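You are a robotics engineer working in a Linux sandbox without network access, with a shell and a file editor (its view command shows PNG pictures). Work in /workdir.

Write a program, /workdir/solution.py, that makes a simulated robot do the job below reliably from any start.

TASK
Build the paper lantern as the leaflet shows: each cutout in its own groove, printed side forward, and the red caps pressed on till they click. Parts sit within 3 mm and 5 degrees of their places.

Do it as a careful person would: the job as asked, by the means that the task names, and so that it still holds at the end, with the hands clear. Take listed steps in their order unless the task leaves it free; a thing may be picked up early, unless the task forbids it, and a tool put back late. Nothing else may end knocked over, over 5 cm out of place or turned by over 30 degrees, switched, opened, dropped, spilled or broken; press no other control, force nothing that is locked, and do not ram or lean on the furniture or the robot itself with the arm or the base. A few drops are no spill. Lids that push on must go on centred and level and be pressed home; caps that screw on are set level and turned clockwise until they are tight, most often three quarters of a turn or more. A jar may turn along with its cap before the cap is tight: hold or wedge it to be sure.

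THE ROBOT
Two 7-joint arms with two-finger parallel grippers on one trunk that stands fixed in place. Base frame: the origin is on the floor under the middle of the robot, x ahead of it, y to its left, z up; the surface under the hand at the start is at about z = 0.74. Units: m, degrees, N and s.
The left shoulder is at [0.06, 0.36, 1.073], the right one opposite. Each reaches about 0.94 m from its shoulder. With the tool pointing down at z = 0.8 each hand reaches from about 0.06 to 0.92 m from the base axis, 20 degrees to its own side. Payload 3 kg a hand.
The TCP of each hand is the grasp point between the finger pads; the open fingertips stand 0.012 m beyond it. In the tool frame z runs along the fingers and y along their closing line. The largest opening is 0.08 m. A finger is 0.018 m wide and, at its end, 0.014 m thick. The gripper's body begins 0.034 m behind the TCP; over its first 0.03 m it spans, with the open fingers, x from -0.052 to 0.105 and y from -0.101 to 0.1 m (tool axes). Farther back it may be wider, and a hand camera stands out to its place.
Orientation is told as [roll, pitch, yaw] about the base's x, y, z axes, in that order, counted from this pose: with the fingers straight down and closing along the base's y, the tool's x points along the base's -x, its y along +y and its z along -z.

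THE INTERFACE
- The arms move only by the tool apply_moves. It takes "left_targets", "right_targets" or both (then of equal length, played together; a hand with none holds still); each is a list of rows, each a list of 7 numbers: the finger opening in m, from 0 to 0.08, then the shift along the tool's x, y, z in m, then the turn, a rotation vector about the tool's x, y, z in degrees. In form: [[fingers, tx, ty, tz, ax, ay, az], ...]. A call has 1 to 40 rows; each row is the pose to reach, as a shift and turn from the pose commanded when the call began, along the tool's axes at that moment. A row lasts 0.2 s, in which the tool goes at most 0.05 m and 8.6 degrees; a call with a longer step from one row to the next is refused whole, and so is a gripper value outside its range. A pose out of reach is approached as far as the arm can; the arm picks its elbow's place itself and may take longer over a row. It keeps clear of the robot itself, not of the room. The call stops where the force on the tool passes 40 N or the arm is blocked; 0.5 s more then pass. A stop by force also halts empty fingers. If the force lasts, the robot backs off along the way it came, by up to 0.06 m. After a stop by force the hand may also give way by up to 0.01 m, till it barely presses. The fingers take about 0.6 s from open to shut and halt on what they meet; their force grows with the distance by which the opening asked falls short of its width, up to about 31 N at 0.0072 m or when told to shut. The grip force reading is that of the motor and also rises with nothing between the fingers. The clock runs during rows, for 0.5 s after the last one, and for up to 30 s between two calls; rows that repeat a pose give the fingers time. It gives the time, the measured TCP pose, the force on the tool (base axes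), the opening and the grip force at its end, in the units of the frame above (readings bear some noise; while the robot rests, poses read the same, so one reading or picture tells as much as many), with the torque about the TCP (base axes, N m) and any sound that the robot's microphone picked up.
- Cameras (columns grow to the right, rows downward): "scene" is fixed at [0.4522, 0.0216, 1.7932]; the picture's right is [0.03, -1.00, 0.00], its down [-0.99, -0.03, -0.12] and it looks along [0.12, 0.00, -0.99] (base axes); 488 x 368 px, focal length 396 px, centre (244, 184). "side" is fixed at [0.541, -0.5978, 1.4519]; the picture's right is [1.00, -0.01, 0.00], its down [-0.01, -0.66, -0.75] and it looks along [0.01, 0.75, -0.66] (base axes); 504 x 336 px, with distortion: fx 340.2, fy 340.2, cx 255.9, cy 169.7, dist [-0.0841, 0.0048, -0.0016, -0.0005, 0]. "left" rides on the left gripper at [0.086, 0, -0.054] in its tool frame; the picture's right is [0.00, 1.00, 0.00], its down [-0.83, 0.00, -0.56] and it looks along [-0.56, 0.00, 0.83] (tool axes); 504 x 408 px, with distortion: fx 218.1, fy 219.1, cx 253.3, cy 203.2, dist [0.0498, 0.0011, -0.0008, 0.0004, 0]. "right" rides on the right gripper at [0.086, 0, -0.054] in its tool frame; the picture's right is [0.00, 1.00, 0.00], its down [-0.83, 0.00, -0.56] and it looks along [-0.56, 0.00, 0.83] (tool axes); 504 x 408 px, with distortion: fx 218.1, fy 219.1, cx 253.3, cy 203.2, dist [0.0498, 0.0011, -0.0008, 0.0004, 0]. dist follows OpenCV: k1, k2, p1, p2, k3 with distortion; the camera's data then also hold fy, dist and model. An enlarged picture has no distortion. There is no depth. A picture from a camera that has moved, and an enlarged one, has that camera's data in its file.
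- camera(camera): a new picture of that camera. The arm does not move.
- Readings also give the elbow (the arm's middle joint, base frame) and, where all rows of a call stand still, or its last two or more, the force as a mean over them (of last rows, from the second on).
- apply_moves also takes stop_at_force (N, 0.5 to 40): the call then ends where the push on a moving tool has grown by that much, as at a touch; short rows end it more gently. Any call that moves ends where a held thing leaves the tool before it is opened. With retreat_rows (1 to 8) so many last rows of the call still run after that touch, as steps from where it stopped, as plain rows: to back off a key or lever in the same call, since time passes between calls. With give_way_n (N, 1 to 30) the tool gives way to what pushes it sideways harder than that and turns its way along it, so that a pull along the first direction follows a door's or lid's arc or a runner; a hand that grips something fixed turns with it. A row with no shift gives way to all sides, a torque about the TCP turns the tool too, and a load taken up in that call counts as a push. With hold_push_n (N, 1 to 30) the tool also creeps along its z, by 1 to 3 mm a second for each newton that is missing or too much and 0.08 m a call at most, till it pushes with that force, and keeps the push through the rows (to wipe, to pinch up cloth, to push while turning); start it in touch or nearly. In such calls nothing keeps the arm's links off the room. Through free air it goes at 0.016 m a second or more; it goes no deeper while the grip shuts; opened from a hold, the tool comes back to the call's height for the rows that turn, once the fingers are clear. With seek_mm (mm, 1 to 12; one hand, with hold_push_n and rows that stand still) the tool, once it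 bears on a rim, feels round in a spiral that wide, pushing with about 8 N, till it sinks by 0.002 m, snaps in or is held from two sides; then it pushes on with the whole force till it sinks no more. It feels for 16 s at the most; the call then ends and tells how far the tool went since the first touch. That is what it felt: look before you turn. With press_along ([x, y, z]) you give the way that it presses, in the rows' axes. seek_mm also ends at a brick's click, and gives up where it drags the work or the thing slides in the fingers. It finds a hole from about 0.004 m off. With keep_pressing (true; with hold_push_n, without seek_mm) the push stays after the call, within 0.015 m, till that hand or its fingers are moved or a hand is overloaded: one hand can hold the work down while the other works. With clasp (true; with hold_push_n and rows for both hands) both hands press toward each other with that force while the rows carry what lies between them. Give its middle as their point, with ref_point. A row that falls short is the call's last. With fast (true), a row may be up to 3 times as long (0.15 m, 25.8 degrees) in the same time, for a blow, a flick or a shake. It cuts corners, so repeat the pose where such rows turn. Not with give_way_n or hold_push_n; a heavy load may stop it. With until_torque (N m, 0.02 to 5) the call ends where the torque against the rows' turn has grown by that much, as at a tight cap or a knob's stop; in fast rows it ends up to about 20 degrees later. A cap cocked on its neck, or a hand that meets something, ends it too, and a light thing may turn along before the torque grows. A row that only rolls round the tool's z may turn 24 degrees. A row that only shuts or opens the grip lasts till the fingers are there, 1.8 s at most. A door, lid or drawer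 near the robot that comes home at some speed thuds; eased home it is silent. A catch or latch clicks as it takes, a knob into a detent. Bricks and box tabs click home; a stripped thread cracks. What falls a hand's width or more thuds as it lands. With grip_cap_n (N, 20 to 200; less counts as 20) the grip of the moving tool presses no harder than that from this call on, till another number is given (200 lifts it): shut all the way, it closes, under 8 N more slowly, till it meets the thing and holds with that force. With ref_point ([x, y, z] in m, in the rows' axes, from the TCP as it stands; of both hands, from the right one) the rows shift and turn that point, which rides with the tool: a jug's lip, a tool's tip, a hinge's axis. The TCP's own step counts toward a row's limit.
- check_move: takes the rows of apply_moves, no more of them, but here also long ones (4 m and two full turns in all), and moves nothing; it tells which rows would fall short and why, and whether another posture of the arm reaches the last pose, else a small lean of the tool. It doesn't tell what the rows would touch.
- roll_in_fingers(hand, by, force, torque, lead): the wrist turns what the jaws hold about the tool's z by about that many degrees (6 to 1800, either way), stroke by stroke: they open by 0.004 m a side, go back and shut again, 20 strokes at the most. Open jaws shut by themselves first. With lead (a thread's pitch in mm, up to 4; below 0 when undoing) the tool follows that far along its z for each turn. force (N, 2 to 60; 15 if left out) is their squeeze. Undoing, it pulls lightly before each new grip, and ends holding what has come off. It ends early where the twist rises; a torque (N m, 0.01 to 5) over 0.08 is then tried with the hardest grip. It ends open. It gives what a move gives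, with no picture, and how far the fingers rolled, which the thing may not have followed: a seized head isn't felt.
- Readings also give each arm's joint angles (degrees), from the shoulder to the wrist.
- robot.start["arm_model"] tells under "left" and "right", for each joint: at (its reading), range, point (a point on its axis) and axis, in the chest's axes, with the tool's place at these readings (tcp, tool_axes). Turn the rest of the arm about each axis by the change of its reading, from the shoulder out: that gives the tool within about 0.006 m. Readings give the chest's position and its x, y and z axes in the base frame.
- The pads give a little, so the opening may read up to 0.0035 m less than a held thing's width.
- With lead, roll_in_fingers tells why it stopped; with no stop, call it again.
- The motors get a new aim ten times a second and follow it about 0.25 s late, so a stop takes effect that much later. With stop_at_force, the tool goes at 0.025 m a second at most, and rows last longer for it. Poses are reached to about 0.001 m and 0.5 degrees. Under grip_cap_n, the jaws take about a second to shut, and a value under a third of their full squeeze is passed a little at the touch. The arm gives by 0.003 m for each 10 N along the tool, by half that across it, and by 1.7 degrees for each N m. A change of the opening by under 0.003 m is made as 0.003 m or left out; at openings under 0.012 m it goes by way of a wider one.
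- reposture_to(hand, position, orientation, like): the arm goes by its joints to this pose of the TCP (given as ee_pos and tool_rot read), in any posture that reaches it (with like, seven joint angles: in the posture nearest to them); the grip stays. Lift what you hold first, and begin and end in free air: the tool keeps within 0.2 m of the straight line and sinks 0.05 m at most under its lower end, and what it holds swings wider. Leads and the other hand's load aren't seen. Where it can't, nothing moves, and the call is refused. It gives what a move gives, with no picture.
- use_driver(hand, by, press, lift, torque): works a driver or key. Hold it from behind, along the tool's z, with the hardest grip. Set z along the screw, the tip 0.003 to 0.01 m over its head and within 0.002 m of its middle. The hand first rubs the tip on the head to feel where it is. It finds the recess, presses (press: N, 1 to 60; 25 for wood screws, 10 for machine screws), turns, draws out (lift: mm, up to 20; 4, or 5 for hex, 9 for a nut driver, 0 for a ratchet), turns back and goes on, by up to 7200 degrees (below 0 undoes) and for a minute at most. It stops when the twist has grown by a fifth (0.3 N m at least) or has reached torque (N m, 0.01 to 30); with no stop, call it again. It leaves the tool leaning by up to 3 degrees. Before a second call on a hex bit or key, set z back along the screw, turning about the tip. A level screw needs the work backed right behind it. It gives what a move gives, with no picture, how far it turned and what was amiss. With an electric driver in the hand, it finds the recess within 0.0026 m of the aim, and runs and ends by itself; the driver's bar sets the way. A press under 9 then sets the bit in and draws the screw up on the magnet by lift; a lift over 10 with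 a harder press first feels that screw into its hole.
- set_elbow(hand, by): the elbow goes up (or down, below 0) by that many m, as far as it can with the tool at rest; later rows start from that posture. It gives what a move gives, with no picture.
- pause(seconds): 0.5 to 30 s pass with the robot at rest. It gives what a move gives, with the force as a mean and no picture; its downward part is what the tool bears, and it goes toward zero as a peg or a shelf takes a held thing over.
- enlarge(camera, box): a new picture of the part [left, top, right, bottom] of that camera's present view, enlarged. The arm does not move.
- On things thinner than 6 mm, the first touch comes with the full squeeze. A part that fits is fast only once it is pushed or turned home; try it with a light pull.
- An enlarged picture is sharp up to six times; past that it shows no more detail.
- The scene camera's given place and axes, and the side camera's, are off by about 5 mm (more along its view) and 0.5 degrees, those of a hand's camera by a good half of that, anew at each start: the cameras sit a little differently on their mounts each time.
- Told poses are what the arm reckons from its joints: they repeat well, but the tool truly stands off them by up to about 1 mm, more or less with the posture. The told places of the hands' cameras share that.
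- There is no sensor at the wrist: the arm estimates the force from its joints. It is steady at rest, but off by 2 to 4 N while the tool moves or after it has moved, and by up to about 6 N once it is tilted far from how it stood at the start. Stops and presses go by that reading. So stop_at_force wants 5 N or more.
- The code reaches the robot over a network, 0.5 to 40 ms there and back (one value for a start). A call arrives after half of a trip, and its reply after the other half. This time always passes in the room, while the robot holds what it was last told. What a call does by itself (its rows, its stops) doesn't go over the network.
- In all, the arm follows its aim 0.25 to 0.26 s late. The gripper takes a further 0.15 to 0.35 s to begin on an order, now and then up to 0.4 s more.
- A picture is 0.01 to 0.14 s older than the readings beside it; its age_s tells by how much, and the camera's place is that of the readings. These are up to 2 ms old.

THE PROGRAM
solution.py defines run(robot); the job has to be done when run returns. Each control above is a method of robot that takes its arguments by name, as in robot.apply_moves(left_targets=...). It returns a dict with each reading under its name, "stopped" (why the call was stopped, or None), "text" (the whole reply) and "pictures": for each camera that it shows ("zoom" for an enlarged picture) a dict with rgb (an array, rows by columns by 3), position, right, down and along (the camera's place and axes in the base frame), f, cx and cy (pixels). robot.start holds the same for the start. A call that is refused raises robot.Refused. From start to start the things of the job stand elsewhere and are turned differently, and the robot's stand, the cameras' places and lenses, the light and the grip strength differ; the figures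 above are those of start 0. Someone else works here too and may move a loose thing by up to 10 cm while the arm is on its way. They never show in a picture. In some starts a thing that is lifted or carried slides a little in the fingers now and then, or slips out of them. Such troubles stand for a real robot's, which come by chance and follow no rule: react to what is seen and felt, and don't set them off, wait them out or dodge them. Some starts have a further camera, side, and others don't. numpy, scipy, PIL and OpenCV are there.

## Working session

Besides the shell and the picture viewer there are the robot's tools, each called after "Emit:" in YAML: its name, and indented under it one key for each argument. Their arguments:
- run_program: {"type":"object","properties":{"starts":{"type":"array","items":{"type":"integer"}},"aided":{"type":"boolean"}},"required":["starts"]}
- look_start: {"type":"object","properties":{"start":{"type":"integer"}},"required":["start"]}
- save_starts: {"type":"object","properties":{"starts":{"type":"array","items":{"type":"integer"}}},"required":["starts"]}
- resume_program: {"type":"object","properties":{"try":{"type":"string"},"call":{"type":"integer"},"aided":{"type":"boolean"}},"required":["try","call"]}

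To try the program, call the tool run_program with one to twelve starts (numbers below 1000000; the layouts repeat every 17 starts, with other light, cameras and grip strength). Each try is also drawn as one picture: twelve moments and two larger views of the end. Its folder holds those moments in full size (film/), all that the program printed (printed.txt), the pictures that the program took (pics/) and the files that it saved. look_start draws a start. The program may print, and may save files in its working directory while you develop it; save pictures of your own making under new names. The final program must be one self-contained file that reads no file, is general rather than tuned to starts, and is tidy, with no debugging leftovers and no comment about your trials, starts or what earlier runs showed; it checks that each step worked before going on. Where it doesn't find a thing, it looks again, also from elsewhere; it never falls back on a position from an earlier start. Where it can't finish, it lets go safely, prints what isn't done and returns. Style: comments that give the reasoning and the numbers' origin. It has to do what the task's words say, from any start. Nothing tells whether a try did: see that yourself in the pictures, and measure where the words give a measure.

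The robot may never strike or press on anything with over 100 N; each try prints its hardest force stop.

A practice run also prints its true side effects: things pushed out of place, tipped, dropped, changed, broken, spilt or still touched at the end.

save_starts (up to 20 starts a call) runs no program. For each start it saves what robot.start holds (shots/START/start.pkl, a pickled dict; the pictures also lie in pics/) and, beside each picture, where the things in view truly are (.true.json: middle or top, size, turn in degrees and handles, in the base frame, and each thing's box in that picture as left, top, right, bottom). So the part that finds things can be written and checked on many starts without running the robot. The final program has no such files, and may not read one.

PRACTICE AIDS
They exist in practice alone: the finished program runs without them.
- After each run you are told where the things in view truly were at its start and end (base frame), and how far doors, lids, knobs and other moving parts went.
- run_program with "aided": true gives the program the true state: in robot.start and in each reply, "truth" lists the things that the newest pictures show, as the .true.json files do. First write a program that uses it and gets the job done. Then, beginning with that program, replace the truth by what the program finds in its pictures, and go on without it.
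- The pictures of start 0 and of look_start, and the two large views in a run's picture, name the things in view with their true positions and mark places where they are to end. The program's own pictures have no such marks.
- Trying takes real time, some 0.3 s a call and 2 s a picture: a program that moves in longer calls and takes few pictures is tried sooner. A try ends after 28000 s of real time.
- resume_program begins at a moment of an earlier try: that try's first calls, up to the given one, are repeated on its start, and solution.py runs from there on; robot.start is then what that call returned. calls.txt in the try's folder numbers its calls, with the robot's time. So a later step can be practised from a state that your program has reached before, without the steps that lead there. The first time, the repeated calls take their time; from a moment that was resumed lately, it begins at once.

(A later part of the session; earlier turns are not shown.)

```bash
cd /workdir; ls; ls runs | tail -5; wc -l src/*.py; diff -r src /tmp/src_045 && echo same
```

```text
dev
log.txt
pics
runs
shots
solution.py
src
start0
v
046_start178
046_start179
046_start180
046_start181
046_start182
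    23 src/00_head.py
   222 src/10_geometry.py
   133 src/20_parts.py
   232 src/30_vision.py
    55 src/35_search.py
   273 src/40_arm.py
   179 src/45_kinds.py
   132 src/47_colour.py
   165 src/50_bench.py
   332 src/55_finder.py
   163 src/58_planner.py
   411 src/60_builder.py
  2320 total
same
```

```bash
cd /workdir; cat src/00_head.py src/10_geometry.py src/20_parts.py
```

```text
"""Build the paper lantern in the leaflet's order: two tealights into their rings, seven cutouts into their
grooves from the back to the front, the roof onto its pins, and two red caps pressed on till they click.

The hands' cameras do all the seeing. Every thing has a model made of convex solids, whose edges are fitted
to the pictures; a part that was dropped or moved is first found again by its colour. The grooves leave
about half a millimetre of play, less than the cameras' error, so the cameras are calibrated on the frame,
and a held part is measured in the same pictures as the place where it goes.

Each part is looked at before it is taken, in the fingers, and in its place. A step that fails raises
Trouble, and Builder.install goes on from what is then seen and felt.
"""

import collections
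import contextlib
import dataclasses
import functools
import itertools

import cv2
import numpy as np
from scipy import fft, ndimage
from scipy.optimize import linear_sum_assignment
from scipy.spatial.transform import Rotation
# ----------------------------------------------------------------------------------------------
# Poses: 4 x 4 matrices, metres and degrees
# ----------------------------------------------------------------------------------------------

MM = 0.001
UP = np.array([0.0, 0.0, 1.0])
FINGERS_DOWN = np.diag([-1.0, 1.0, -1.0])    # the tool's axes at roll = pitch = yaw = 0


def pose(position=(0, 0, 0), rotation=None):
    T = np.eye(4)
    T[:3, 3] = position
    if rotation is not None:
        T[:3, :3] = rotation
    return T


def turn(rotvec):
    """Rotation matrix of a rotation vector in degrees."""
    return cv2.Rodrigues(np.radians(np.asarray(rotvec, float)))[0]


def turns_about(rotations, pivots):
    """Poses that make these rotations about these points."""
    poses = np.tile(np.eye(4), (len(rotations), 1, 1))
    poses[:, :3, :3], poses[:, :3, 3] = rotations.as_matrix(), pivots - rotations.apply(pivots)
    return poses


def rotvec(R):
    return Rotation.from_matrix(R[:3, :3]).as_rotvec(degrees=True)


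def inverse(T):
    return pose(-T[:3, :3].T @ T[:3, 3], T[:3, :3].T)


def apply(T, points):
    return np.asarray(points) @ T[:3, :3].T + T[:3, 3]


def shifted(T, shift):
    """T moved along the base's axes."""
    return pose(T[:3, 3] + shift, T[:3, :3])


def backed(T, distance):
    """The tool's pose drawn back along its fingers."""
    return T @ pose((0, 0, -distance))


def upright(x, y, z, yaw=0.0):
    return pose((x, y, z), turn((0, 0, yaw)))


def heading(T):
    """Direction of a pose's x axis, seen from above."""
    return np.degrees(np.arctan2(T[1, 0], T[0, 0]))


def angle_between(a, b):
    return np.degrees(np.arctan2(np.linalg.norm(np.cross(a, b)), np.dot(a, b)))


def gap(A, B):
    """Distance and angle between two poses."""
    return np.linalg.norm(A[:3, 3] - B[:3, 3]), np.linalg.norm(rotvec(A[:3, :3].T @ B[:3, :3]))


def unit(v):
    v = np.asarray(v, float)
    return v / np.maximum(np.linalg.norm(v, axis=-1, keepdims=True), 1e-12)


def wrap(angle):
    return (angle + 180.0) % 360.0 - 180.0


def evenly(points, spacing):
    """One of the points from each cube of this size."""
    return points[np.unique(np.round(points / spacing), axis=0, return_index=True)[1]]


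def swing(a, b):
    """The smallest rotation that takes direction a to direction b."""
    return turn(unit(np.cross(a, b)) * angle_between(a, b))


# ----------------------------------------------------------------------------------------------
# Shapes: unions of convex solids. They give the edges to look for, what hides what, and clearance
# ----------------------------------------------------------------------------------------------

class Solid:
    """A convex solid, lofted through loops of equally many corners (mm)."""

    def __init__(self, loops, drawn=True):
        V = np.asarray(loops, float) * MM
        rings, n = V.shape[:2]
        self.loops, self.corners, self.drawn = V, V.reshape(-1, 3), drawn
        middle = self.corners.mean(0)
        nxt = np.roll(V, -1, axis=1)
        sides = np.cross(nxt[1:] - V[:-1], V[1:] - nxt[:-1]).reshape(-1, 3)
        ends = [np.cross(loop, np.roll(loop, -1, axis=0)).sum(0) for loop in (V[0], V[-1])]
        self.normals = unit(np.vstack([sides] + ends))
        on_face = np.vstack([V[:-1].reshape(-1, 3), V[0, 0], V[-1, 0]])
        self.normals *= np.sign(np.sum(self.normals * (on_face - middle), 1))[:, None]
        self.offsets = np.sum(self.normals * on_face, 1)
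        self.middle, self.radius = middle, np.linalg.norm(self.corners - middle, axis=1).max()
        # Each edge: its two corners and the two faces that meet in it.
        bottom, top = (rings - 1) * n, (rings - 1) * n + 1
        edges = []
        for r in range(rings):
            for i in range(n):
                edges.append((r * n + i, r * n + (i + 1) % n,
                              (r - 1) * n + i if r else bottom, r * n + i if r < rings - 1 else top))
                if r < rings - 1:
                    edges.append((r * n + i, (r + 1) * n + i, r * n + (i - 1) % n, r * n + i))
        self.edges = np.array(edges)

    def outside(self, points):
        """How far outside each point lies (a lower bound; negative inside)."""
        return (points @ self.normals.T - self.offsets).max(-1)

    def skin(self, spacing):
        """Points all over the surface, at most so far apart."""
        V = self.loops
        hubs = [np.tile(loop.mean(0), (len(loop), 1)) for loop in (V[0], V[-1])]
        points = []
        for low, high in zip([hubs[0], *V], [*V, hubs[1]]):
            for t in np.linspace(0, 1, int(np.linalg.norm(high - low, axis=1).max() / spacing) + 2):
                loop = low + t * (high - low)
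                for a, b in zip(loop, np.roll(loop, -1, axis=0)):
                    points.append(np.linspace(a, b, int(np.linalg.norm(b - a) / spacing) + 1, endpoint=False))
        return np.vstack(points)

    def entry(self, eye, points, grow):
        """After which part of the way from the eye to each point the solid, grown by so much, begins; 1 if never."""
        rays = points - eye
        t = np.clip((rays @ (self.middle - eye)) / np.sum(rays * rays, 1), 0, 1)
        near = np.linalg.norm(eye + t[:, None] * rays - self.middle, axis=1) < self.radius + 2 * abs(grow)
        room = self.offsets + grow - self.normals @ eye
        speed = rays[near] @ self.normals.T
        speed[np.abs(speed) < 1e-12] = 1e-12
        t = room / speed
        enter = np.where(speed < 0, t, 0).max(1)
        leave = np.where(speed > 0, t, 1).min(1)
        way = np.ones(len(points))
        way[near] = np.where(enter < leave, enter, 1)
        return way


def rectangle(x0, x1, y0, y1, z):
    return [(x0, y0, z), (x1, y0, z), (x1, y1, z), (x0, y1, z)]


def box(x0, x1, y0, y1, z0, z1, drawn=True):
    return Solid([rectangle(x0, x1, y0, y1, z0), rectangle(x0, x1, y0, y1, z1)], drawn)


def lathe(profile, x=0.0, y=0.0, sides=32, drawn=True):
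    """A solid of revolution about an upright axis; the profile lists (radius, height)."""
    a = np.arange(sides) * 2 * np.pi / sides
    return Solid([np.c_[x + r * np.cos(a), y + r * np.sin(a), np.full(sides, z)] for r, z in profile], drawn)


def circle(x, y, z, radius):
    """A level circle as a list of chords."""
    a = np.arange(33) * 2 * np.pi / 32
    points = np.c_[x + radius * np.cos(a), y + radius * np.sin(a), np.full(33, z)]
    return list(zip(points[:-1], points[1:]))


class Shape:
    """Solids, plus further lines (pairs of points, mm) such as the rims of holes. One that
    isn't `creased` has rounded edges, and only its silhouette shows sharply."""

    def __init__(self, solids=(), lines=(), creased=True):
        self.solids, self.lines, self.creased = list(solids), np.reshape(lines, (-1, 2, 3)), creased
        parts = [(s.corners[s.edges[:, 0]], s.corners[s.edges[:, 1]],
                  s.normals[s.edges[:, 2]], s.normals[s.edges[:, 3]]) for s in solids if s.drawn]
        ends = self.lines * MM
        # Two opposite faces make a line a silhouette from wherever it is seen.
        parts.append((ends[:, 0], ends[:, 1], np.tile(UP, (len(ends), 1)), np.tile(-UP, (len(ends), 1))))
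        self.a, self.b, self.n1, self.n2 = (np.vstack(p) for p in zip(*parts))
        self.sharp = creased & (np.sum(self.n1 * self.n2, 1) < np.cos(np.radians(40)))
        corners = np.vstack([s.corners for s in solids] + [self.a, self.b])
        self.bounds = np.array(list(itertools.product(*zip(corners.min(0), corners.max(0)))))

    def skin(self):
        return np.vstack([s.skin(4 * MM) for s in self.solids])

    def outside(self, points):
        return np.min([s.outside(points) for s in self.solids], 0)

    def entry(self, eye, points, grow):
        return functools.reduce(np.minimum, (s.entry(eye, points, grow) for s in self.solids), np.ones(len(points)))

    def hides(self, eye, points, grow):
        return self.entry(eye, points, grow) < 1

    def outline(self, eye, spacing):
        """Points on the creases and silhouettes that show from the eye: (points, edge numbers)."""
        front1 = np.sum(self.n1 * (eye - self.a), 1) > 0
        front2 = np.sum(self.n2 * (eye - self.a), 1) > 0
        shown = np.flatnonzero((front1 != front2) | (front1 & self.sharp))
        a, b = self.a[shown], self.b[shown]
        seen_length = np.linalg.norm(np.cross(unit(a - eye), unit(b - eye)), axis=1)
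        counts = np.clip(np.round(seen_length / spacing), 1, 80).astype(int)
        edge = np.repeat(shown, counts)
        along = np.concatenate([(np.arange(c) + 0.5) / c for c in counts])
        points = self.a[edge] + along[:, None] * (self.b[edge] - self.a[edge])
        # An edge that touches a neighbouring solid is a seam or a shadowed corner, no clean edge.
        touching = sum((s.outside(points) < 0.05 * MM for s in self.solids), np.zeros(len(points))) > 1
        keep = ~touching & ~self.hides(eye, points, -0.1 * MM)
        return points[keep], edge[keep]


def joined(pieces):
    """One shape made of several, each given as (shape, pose)."""
    return Shape([Solid(apply(T, s.loops) / MM, s.drawn) for shape, T in pieces for s in shape.solids],
                 np.vstack([apply(T, shape.lines * MM) / MM for shape, T in pieces]), pieces[0][0].creased)
# ----------------------------------------------------------------------------------------------
# The kit and the hand. All sizes (mm) were measured in enlarged pictures taken from several sides
# ----------------------------------------------------------------------------------------------

TABLE = 0.74           # m, as the robot's description gives it
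MAT_HEIGHT = 8.0

# The frame's axes: origin under the middle between the pins, x along the cards, y to the back.
FLOOR, RING_TOP, WALL_TOP, PIN_TOP = 14.0, 20.0, 118.9, 134.0
PIN_X, RING_X, RING_Y, GROOVE_PITCH = 83.0, 42.0, 88.0, 15.0
# A card's axes: origin in the middle of its lower edge, x along it, y to its unprinted back.
CARD_HEIGHT, CARD_HALF = 104.0, 75.0
STAND_FLOOR, STAND_TOP, SLOT_PITCH = 6.0, 31.7, 40.0
ROOF_PLATE = 7.0

# The leaflet's steps 3 to 9, which fill the grooves from the back to the front.
CARD_ORDER = ("diffuser", "star", "mountain", "forest", "village", "fir", "gate")

# The cutouts' windows as (x, z), seen from the printed side. The diffuser has none.
WINDOWS = {
    "star": [(-66, 90), (-66, 14), (66, 14), (66, 90), (46, 90), (50, 81), (48, 74), (40, 74), (38, 81), (42, 90),
             (-6, 90), (-6, 81), (1, 79), (-2, 68), (-14, 68), (-17, 79), (-10, 81), (-10, 90)],
    "mountain": [(-66, 90), (-66, 51), (-32, 72), (-3, 51), (24, 68), (66, 48), (66, 90)],
    "forest": [(-66, 90), (-66, 42), (-19, 38), (-12, 64), (-5, 37), (18, 38), (25, 63), (32, 39), (48, 42),
               (56, 72), (64, 43), (66, 43), (66, 90)],
    "village": [(-66, 90), (-66, 23), (-3, 27), (-3, 43), (8, 55), (19, 43), (19, 28), (34, 29), (34, 53), (42, 61),
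                (50, 53), (50, 29), (66, 29), (66, 90)],
    "fir": [(-66, 90), (-66, 24), (-61, 24), (-46, 75), (-31, 21), (-22, 49), (-13, 18), (37, 15), (66, 19), (66, 90)],
    "gate": [(-37, 90), (-56, 82), (-66, 66), (-66, 13), (27, 13), (27, 22), (66, 22), (66, 66), (56, 82), (37, 90)],
}


def in_window(name, x, z):
    """How far (mm) a point of a card's plane lies inside its window; below 0 if it doesn't."""
    if name not in WINDOWS:
        return -np.inf
    return cv2.pointPolygonTest(np.array(WINDOWS[name], np.float32), (float(x), float(z)), True)


def rib(x0, x1, y0, y1, z0, z1, bevels, depth):
    """A post whose top is bevelled toward -y and +y, to lead a card in."""
    return Solid([rectangle(x0, x1, y0, y1, z0), rectangle(x0, x1, y0, y1, z1 - depth),
                  rectangle(x0, x1, y0 + bevels[0], y1 - bevels[1], z1)])


def frame_shape(ribs):
    solids, lines = [box(-92.7, 92.7, -56.9, 114.6, 0, FLOOR - 0.4)], []    # less its bevels
    for s in (-1, 1):
        solids.append(box(s * 75.9, s * 89.7, -54.9, 54.9, FLOOR - 0.4, WALL_TOP))
        solids.append(lathe([(3, WALL_TOP), (3, 131.3), (1.8, PIN_TOP)], s * PIN_X, sides=16))
        lines += circle(s * RING_X, RING_Y, RING_TOP, 19.4) + circle(s * RING_X, RING_Y, RING_TOP, 22.55)
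        for k in range(ribs):    # eight ribs leave seven grooves, 3.2 wide and 7.1 at the mouth
            y = (k - 3.5) * GROOVE_PITCH
            solids.append(rib(s * 70, s * 75.9, max(y - 5.9, -54.9), min(y + 5.9, 54.9), FLOOR - 0.4, WALL_TOP,
                              (1.95 * (k > 0), 1.95 * (k < 7)), 3.2))
    solids += [lathe([(22.5, FLOOR), (22.5, RING_TOP - 0.2)], s * RING_X, RING_Y, 12, False) for s in (-1, 1)]
    return Shape(solids, lines)


def roof_shape():
    solids = [box(s * 72.1, s * 93, -56.9, 56.9, 0, ROOF_PLATE) for s in (-1, 1)]
    solids += [box(-72.1, 72.1, s * 49.1, s * 56.9, 0, ROOF_PLATE) for s in (-1, 1)]
    solids += [box(-14.9, 14.9, -49.1, 49.1, 0, ROOF_PLATE), lathe([(13, ROOF_PLATE), (13, 28.3), (12.6, 30)])]
    return Shape(solids, circle(-PIN_X, 0, ROOF_PLATE, 3.8) + circle(PIN_X, 0, ROOF_PLATE, 3.8))


def slot_places(count):
    """Where a stand holds its cards, in its own axes (which are a card's)."""
    return [pose((0, (k - (count - 1) / 2) * SLOT_PITCH * MM, STAND_FLOOR * MM)) for k in range(count)]


def stand_shape(count):
    """A plate with two rows of posts. The slots are 3.1 wide, and 5.8 at the mouth."""
    end = count * SLOT_PITCH / 2 - 4
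    cuts = [-end] + [T[1, 3] / MM + d for T in slot_places(count) for d in (-1.55, 1.55)] + [end]
    posts = [rib(s * 47.9, s * 59.8, a, b, STAND_FLOOR, STAND_TOP, (1.35 * (a > -end), 1.35 * (b < end)), 2.7)
             for s in (-1, 1) for a, b in zip(cuts[::2], cuts[1::2])]
    return Shape([box(-59.8, 59.8, -end, end, 0, STAND_FLOOR)] + posts)


FRAME = frame_shape(8)
ROOF = roof_shape()
ROOFED_FRAME = joined([(frame_shape(0), np.eye(4)), (ROOF, pose((0, 0, WALL_TOP * MM)))])    # the ribs lie in shadow
STANDS = {count: stand_shape(count) for count in (3, 4)}
CARD = Shape([box(-CARD_HALF, CARD_HALF, -1.03, 1.03, 0, CARD_HEIGHT)])
TEALIGHT = Shape([lathe([(17.4, 0), (18.46, 1.1), (18.46, 19.7), (17.6, 20.5)]),
                  lathe([(2.6, 20.5), (4.4, 26.4), (3.15, 33.4), (0.7, 39.1)], sides=16)], creased=False)
CAP = Shape([lathe([(9, 0), (9, 14.1), (8, 16.3), (6.8, 18.3), (4.7, 19.5), (2, 20)], sides=24)])
MAT = Shape([box(-390, 390, -160, 160, 0, MAT_HEIGHT)])

FINGERTIP = 12.0    # beyond the TCP


@functools.lru_cache(maxsize=None)
def gripper_shape(half):
    """Fingers (opened by `half` each) and palm: what the hand's own camera sees of it."""
    solids = [Solid([rectangle(-21, 21, -96, 96, -34), rectangle(-25, 25, -105, 105, -45),
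                     rectangle(-27, 27, -105, 105, -126)], False)]
    for s in (-1, 1):
        def across(x, y0, y1, z):
            return rectangle(-x, x, s * (half + y0), s * (half + y1), z)
        solids += [Solid([across(9, 0, 14, FINGERTIP), across(9, 0, 14, -5.3)], False),
                   Solid([across(9, 7.5, 15.3, -5.3), across(10.5, 17.5, 26.5, -24)], False),
                   Solid([across(10.5, 10.5, 26.5, -23), across(10.5, 10.5, 26.5, -34)], False)]
    return Shape(solids)


def slab(profile, half):
    """A solid with this profile of (x, z), so far to either side along y."""
    return Solid([[(x, y, z) for x, z in profile] for y in (-half, half)])


# The rest of the hand: the box at its back, the camera with its stalk, and the wrist's last links with their handle.
HAND_REST = Shape([box(-54, -28, -17, 17, -83, -43), slab([(73, -65), (97, -47), (113, -68), (90, -87)], 15),
                   slab([(20, -86), (78, -64), (82, -78), (24, -100)], 6),
                   lathe([(50, -280), (50, -90)], sides=12), box(-27, 27, -95, 95, -160, -126)])


def finger_back(side):
    """The edges of the back of the finger on this side (1 or -1 along y), when it holds a card."""
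    marks = [((-5, 15, FINGERTIP), (5, 15, FINGERTIP)), ((-7, 15, -5.3), (7, 15, -5.3))]
    for s in (-1, 1):
        marks += [((s * 9, 15, -4), (s * 9, 15, 8)), ((s * 9.1, 17, -6.5), (s * 10.1, 24, -18))]
    return Shape(lines=np.array(marks) * (1, side, 1))


def finger_marks(half):
    """Clean edges of the pads and fingers, which show where the camera truly sits on the hand."""
    marks = [((8.9, 9.09, -3), (8.9, 9.09, 8)), ((8.9, 13.99, -3), (8.9, 13.99, 8)),
             ((7.5, 3, 10.82), (7.5, 11, 10.82)), ((-8.9, 2.5, -5.23), (-8.9, 6, -5.23)),
             ((-7, 7.81, -5.36), (7, 7.81, -5.36)), ((8.9, 2.5, -5.36), (8.9, 6, -5.36)),
             ((9, 16.14, -7), (10, 22.45, -18))]
    return Shape(lines=np.vstack([(np.array(marks) + (0, half, 0)) * (1, s, 1) for s in (-1, 1)]))
```

```bash
cd /workdir; cat src/30_vision.py src/35_search.py
```

```text
# ----------------------------------------------------------------------------------------------
# Pictures, and fitting shapes to their edges
# ----------------------------------------------------------------------------------------------

# Where a hand's camera is told to sit (tool axes); its x is the picture's right, its z the view.
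MOUNT = pose((0.086, 0.0, -0.05405), turn((0, -34.22, 0)) @ turn((0, 0, 90)))


class Body:
    """A shape with a pose: in the base frame, or in the tool frame of the hand that holds it.

    `slack` says how far a fit may move it from `prior`: three shifts (mm) and three turns
    (degrees) along its own axes."""

    def __init__(self, shape, T, slack=None, hand=None, name=""):
        self.shape, self.T, self.hand, self.name = shape, T, hand, name
        self.prior, self.slack = T, slack
        self.support = self.seen = 0.0
        self.colour = None

    @property
    def middle(self):
        return apply(self.T, self.shape.bounds.mean(0))

    def loosen(self, slack, T=None):
        self.T = self.prior = self.T if T is None else T
        self.slack = slack
        return self

    def nudge(self, step):
        self.T = self.T @ pose(step[:3], turn(np.degrees(step[3:])))


class View:
    """An undistorted picture with its camera. For a hand's camera, `mount` is a Body in the tool frame."""

    def __init__(self, picture, mount=None, blockers=()):
        self.rgb = np.asarray(picture["rgb"])[..., :3]
        self.smooth = cv2.GaussianBlur(self.rgb.astype(np.float32), (0, 0), 0.7)
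        self.f, self.centre = float(picture["f"]), np.array([picture["cx"], picture["cy"]], float)
        self.size = np.array(self.rgb.shape[1::-1])
        axes = np.column_stack([picture[k] for k in ("right", "down", "along")])
        told = pose(picture["position"], Rotation.from_matrix(axes).as_matrix())
        self.mount, self.blockers, self.tensors = mount, list(blockers), {}
        # The told pose of the tool is a Body too, so that a fit can allow for its small errors.
        self.carrier = Body(None, told @ inverse(MOUNT) if mount else told)

    @property
    def camera(self):
        return self.carrier.T @ self.mount.T if self.mount else self.carrier.T

    def place(self, body):
        """A body's pose in the base frame when the picture was taken."""
        return self.carrier.T @ body.T if body.hand else body.T

    def project(self, points):
        """Pixels and depths of points in the base frame."""
        local = apply(inverse(self.camera), points)
        depth = np.maximum(local[..., 2], 1e-3)
        return local[..., :2] / depth[..., None] * self.f + self.centre, depth

    def lines_of_sight(self):
        """For every other row and column, the point (base frame) that lies 2 m deep behind the pixel."""
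        flat = (np.stack(np.meshgrid(*(np.arange(0, n, 2) for n in self.size)), -1) - self.centre) / self.f
        return apply(self.camera, 2 * np.dstack([flat, np.ones(flat.shape[:2])]))

    def edge_tensor(self, blur_px):
        """Direction and (saturated) strength of the colour edges, spread over so many pixels."""
        if blur_px not in self.tensors:
            gx, gy = (cv2.Sobel(self.smooth, cv2.CV_32F, *d) / 8 for d in ((1, 0), (0, 1)))
            tensor = np.dstack([(gx * gx).sum(2), (gx * gy).sum(2), (gy * gy).sum(2)])
            tensor /= tensor[..., :1] + tensor[..., 2:] + 10.0 ** 2
            self.tensors[blur_px] = cv2.GaussianBlur(tensor, (0, 0), blur_px)
        return self.tensors[blur_px]

    def inside(self, pixels, margin=3):
        return np.all((pixels > margin) & (pixels < self.size - 1 - margin), -1)

    def visible(self, points, others=(), grow=1.0 * MM, own=None):
        """Which points (of the body `own`) lie in the picture, behind neither the hand nor other bodies."""
        shown = self.inside(self.project(points)[0])
        for body in dict.fromkeys(b for b in [*self.blockers, *others] if b is not own):
            into = inverse(self.place(body))
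            shown[shown] = ~body.shape.hides(apply(into, self.camera[:3, 3]), apply(into, points[shown]), grow)
        return shown


def sample(image, pixels):
    """Bilinear look-up at an array of (column, row)."""
    flat = pixels.reshape(-1, 2).astype(np.float32)
    count = len(flat)
    flat = np.resize(flat, (count // 1024 + 1, 1024, 2))
    values = cv2.remap(image, flat, None, cv2.INTER_LINEAR, borderMode=cv2.BORDER_REPLICATE)
    return values.reshape((-1,) + image.shape[2:])[:count].reshape(pixels.shape[:-1] + image.shape[2:])


class Outline:
    """The points on a body's edges that a view should show, and where it does show edges near them."""

    def __init__(self, view, body, others, spacing_px=7.0, grow=1.0 * MM):
        self.view, self.body = view, body
        T, shape = view.place(body), body.shape
        points, edge = shape.outline(apply(inverse(T), view.camera[:3, 3]), spacing_px / view.f)
        shown = view.visible(apply(T, points), others, grow, body)
        self.points, self.edge = points[shown], edge[shown]
        self.tangents = unit(shape.b[self.edge] - shape.a[self.edge])

    def in_picture(self):
        T = self.view.place(self.body)
        pixels, depth = self.view.project(apply(T, self.points))
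        ahead = self.view.project(apply(T, self.points + 1e-4 * self.tangents))[0]
        along = unit(ahead - pixels)
        return pixels, depth, along, along[:, ::-1] * (1, -1)

    def measure(self, reach):
        """Look across each point, up to `reach` (m; 2.5 px at least), for a step in colour."""
        pixels, depth, along, self.normals = self.in_picture()
        span = np.clip(reach * self.view.f / depth, 2.5, 40)
        steps = np.arange(-np.ceil(span.max()) - 2, np.ceil(span.max()) + 2.1, 0.5)
        grid = pixels[:, None] + steps[:, None] * self.normals[:, None]
        profile = sum(sample(self.view.smooth, grid + k * along[:, None]) for k in (-2, -1, 0, 1, 2)) / 5
        slope = np.linalg.norm(profile[:, 2:] - profile[:, :-2], axis=2)    # levels per pixel
        left, mid, right, steps = slope[:, :-2], slope[:, 1:-1], slope[:, 2:], steps[2:-2]
        peak = (mid >= left) & (mid > right) & (np.abs(steps) <= span[:, None])
        merit = peak * np.sqrt(np.minimum(mid, 40)) * np.exp(-0.7 * (steps / span[:, None]) ** 2)
        i, j = np.arange(len(pixels)), merit.argmax(1)
        bend = np.minimum(left[i, j] - 2 * mid[i, j] + right[i, j], -1e-6)
        offset = steps[j] + 0.25 * np.clip((left[i, j] - right[i, j]) / bend, -1, 1)
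        self.found = pixels + offset[:, None] * self.normals
        # Grain alone gives slopes of up to about 2 levels a pixel; from 8 on an edge is beyond doubt.
        self.quality = np.clip((mid[i, j] - 2) / 6, 0, 1) * peak[i, j]
        # Points on one edge share their errors, so a long edge counts as no more than four.
        self.share = np.minimum(1, 4 / np.bincount(self.edge)[self.edge])

    def residuals(self):
        """Distances (m) from the edges found, their noise, the points, and d(distance)/d(point)."""
        view = self.view
        points = apply(view.place(self.body), self.points)
        pixels, depth = view.project(points)
        slant = np.sum(self.normals * (pixels - view.centre), 1) / view.f
        gradient = np.c_[self.normals, -slant] @ view.camera[:3, :3].T
        scale = depth / view.f
        noise = np.hypot(0.4 * scale, 0.12 * MM)    # 0.4 px in the picture, 0.12 mm in the shapes
        return np.sum(self.normals * (pixels - self.found), 1) * scale, noise, points, gradient


def solve(outlines, free, reach):
    """One robust Gauss-Newton step on the poses of the free bodies."""
    column = {id(b): slice(6 * i, 6 * i + 6) for i, b in enumerate(free)}
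    H, g = np.zeros((6 * len(free),) * 2), np.zeros(6 * len(free))
    for body in free:
        slack = np.r_[np.array(body.slack[:3]) * MM, np.radians(body.slack[3:])]
        off = inverse(body.prior) @ body.T
        H[column[id(body)], column[id(body)]] += np.diag(slack ** -2)
        g[column[id(body)]] += np.r_[off[:3, 3], np.radians(rotvec(off))] / slack ** 2
    for o in outlines:
        r, noise, points, gradient = o.residuals()
        movers = [(o.body, o.view.place(o.body), 1), (o.view.mount, o.view.camera, -1)]
        if not o.body.hand:
            movers.append((o.view.carrier, o.view.carrier.T, -1))
        J = np.zeros((len(r), len(g)))
        for body, T, sign in movers:
            if id(body) in column:
                J[:, column[id(body)]] = sign * np.c_[gradient @ T[:3, :3],
                                                      np.cross(points - T[:3, 3], gradient) @ T[:3, :3]]
        weight = o.quality * o.share / noise ** 2 / (1 + (r / np.maximum(2 * noise, reach / 2)) ** 2) ** 2
        H += J.T @ (J * weight[:, None])
        g += J.T @ (weight * r)
    step = -np.linalg.solve(H, g)
    for body in free:
        body.nudge(step[column[id(body)]])


def fit(views, bodies, others=(), reaches=(4, 2, 1, 0.5), also_free=()):
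    """Move the bodies onto the edges in the views, looking ever less far (mm).

    Each body's `support` is then the part of its visible outline that lies on an edge."""
    free = [b for b in [*bodies, *also_free] if b.slack is not None]
    outlines = []
    for reach in np.array(reaches) * MM:
        outlines = [Outline(v, b, [*bodies, *others], grow=min(reach, 1.5 * MM)) for v in views for b in bodies]
        outlines = [o for o in outlines if len(o.points)]
        for o in outlines:
            o.measure(reach)
        for _ in range(3):
            solve(outlines, free, reach)
    for body in bodies:
        hits = [np.zeros(0)]
        for o in outlines:
            if o.body is body:
                r, noise = o.residuals()[:2]
                hits.append((np.abs(r) < 2.5 * noise) & (o.quality > 0.15))
        hits = np.concatenate(hits)
        body.seen, body.support = len(hits), hits.sum() / max(len(hits), 1)
    return outlines


def edge_scores(view, body, moves, blur, others=()):
    """How well the body's outline lies on edges after each of many small moves (4 x 4, its own axes)."""
    outline = Outline(view, body, others, spacing_px=10.0)
    if len(outline.points) < 8:
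        return np.zeros(len(moves))
    _, depth, _, normals = outline.in_picture()
    nx, ny = normals.T
    blur_px = max(1.0, round(2 * blur * MM * view.f / np.median(depth)) / 2)
    placed = view.place(body) @ moves
    pixels = view.project(outline.points @ placed[:, :3, :3].transpose(0, 2, 1) + placed[:, None, :3, 3])[0]
    xx, xy, yy = np.moveaxis(sample(view.edge_tensor(blur_px), pixels), -1, 0)
    across = xx * nx * nx + 2 * xy * nx * ny + yy * ny * ny
    # An edge along the outline counts for it, one across it (clutter) against it.
    # Long edges count with the root of their length, so that short ones are heard too.
    weight = np.bincount(outline.edge)[outline.edge] ** -0.5
    return ((1.5 * across - 0.5 * (xx + yy)) * view.inside(pixels)) @ weight / weight.sum()


def grid_moves(x=(0,), y=(0,), z=(0,), about_x=(0,), about_y=(0,), about_z=(0,)):
    """All combinations of these shifts (mm) and turns (degrees), as poses."""
    grid = np.array(list(itertools.product(x, y, z, about_x, about_y, about_z)), float)
    moves = turns_about(Rotation.from_rotvec(grid[:, 3:], degrees=True), np.zeros(3))
    moves[:, :3, 3] += grid[:, :3] * MM
    return moves


def spread(limit, step):
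    return np.arange(-round(limit / step), round(limit / step) + 1) * step


def snap(views, body, moves, blur, others=()):
    """Make the one of these moves after which the body fits the views best, give or take `blur` mm."""
    scores = sum(edge_scores(v, body, moves, blur, others) for v in views)
    body.T = body.T @ moves[scores.argmax()]
    return scores.max() / len(views)
class PlanView:
    """Pictures redrawn as from straight above, for finding a shape wherever and however it is turned."""

    CELL, CORNER, CELLS = 2 * MM, np.array([0.25, -0.6]), (400, 640)    # what the two arms reach

    def __init__(self, views):
        self.views, self.spectra = views, {}
        self.places = self.CORNER + np.stack(np.indices(self.CELLS), -1) * self.CELL

    def redrawn(self, view, z):
        """The picture as if all of it lay at the level z, and which cells it covers."""
        points = np.dstack([self.places, np.full(self.CELLS, z)])
        pixels = view.project(points)[0]
        coarse = view.visible(points[2::4, 2::4].reshape(-1, 3), grow=3 * MM).reshape(np.array(self.CELLS) // 4)
        return sample(view.smooth, pixels), np.kron(ndimage.binary_erosion(coarse), np.ones((4, 4), bool))

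    def spectrum(self, z):
        """Edges at the level z, as complex numbers of twice their direction: so both sides of a
        line agree, and edges that cross (the mat's grid, clutter) cancel."""
        key = round(z / MM)
        if key not in self.spectra:
            field, count = 0, 0.5
            for view in self.views:
                image, covered = self.redrawn(view, z)
                g = (cv2.Sobel(image, cv2.CV_32F, 0, 1) + 1j * cv2.Sobel(image, cv2.CV_32F, 1, 0)) / 8
                field = field + covered * (g * g).sum(2) / ((np.abs(g) ** 2).sum(2) + 10.0 ** 2)
                count = count + covered
            self.spectra[key] = fft.fft2(ndimage.gaussian_filter(field / count, 1.3).astype(np.complex64))
        return self.spectra[key]

    def search(self, shape, z, yaws, count):
        """The upright poses at which the shape's level rims lie best on edges, best first."""
        rim = shape.sharp & (np.abs(shape.a[:, 2] - shape.b[:, 2]) < 1e-6) & (
            np.maximum(shape.n1[:, 2], shape.n2[:, 2]) > 0.9)
        a, b = shape.a[rim], shape.b[rim]
        counts = np.ceil(np.linalg.norm(b - a, axis=1) / self.CELL).astype(int)
        along = np.concatenate([(np.arange(c) + 0.5) / c for c in counts])
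        steps = np.repeat(b - a, counts, axis=0)
        points = np.repeat(a, counts, axis=0) + along[:, None] * steps
        normals = -np.exp(2j * np.arctan2(steps[:, 1], steps[:, 0]))
        weights = np.linalg.norm(steps, axis=1) / np.repeat(counts, counts)
        levels = np.round(points[:, 2], 4)
        best, best_yaw = np.full(self.CELLS, -1.0), np.zeros(self.CELLS)
        for yaw in yaws:
            cells = np.round(apply(upright(0, 0, 0, yaw), points)[:, :2] / self.CELL).astype(int)
            product = 0
            for level in np.unique(levels):
                here, template = levels == level, np.zeros(self.CELLS, np.complex64)
                np.add.at(template, tuple(cells[here].T), (weights * normals)[here] * np.exp(2j * np.radians(yaw)))
                product = product + self.spectrum(z + level) * np.conj(fft.fft2(template))
            score = fft.ifft2(product).real / weights.sum()
            best_yaw[score > best], best = yaw, np.maximum(best, score)
        peaks = np.argwhere(best == ndimage.maximum_filter(best, 9))
        peaks = sorted(map(tuple, peaks), key=lambda cell: -best[cell])[:count]
        return [upright(*self.places[cell], z, best_yaw[cell]) for cell in peaks]
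```

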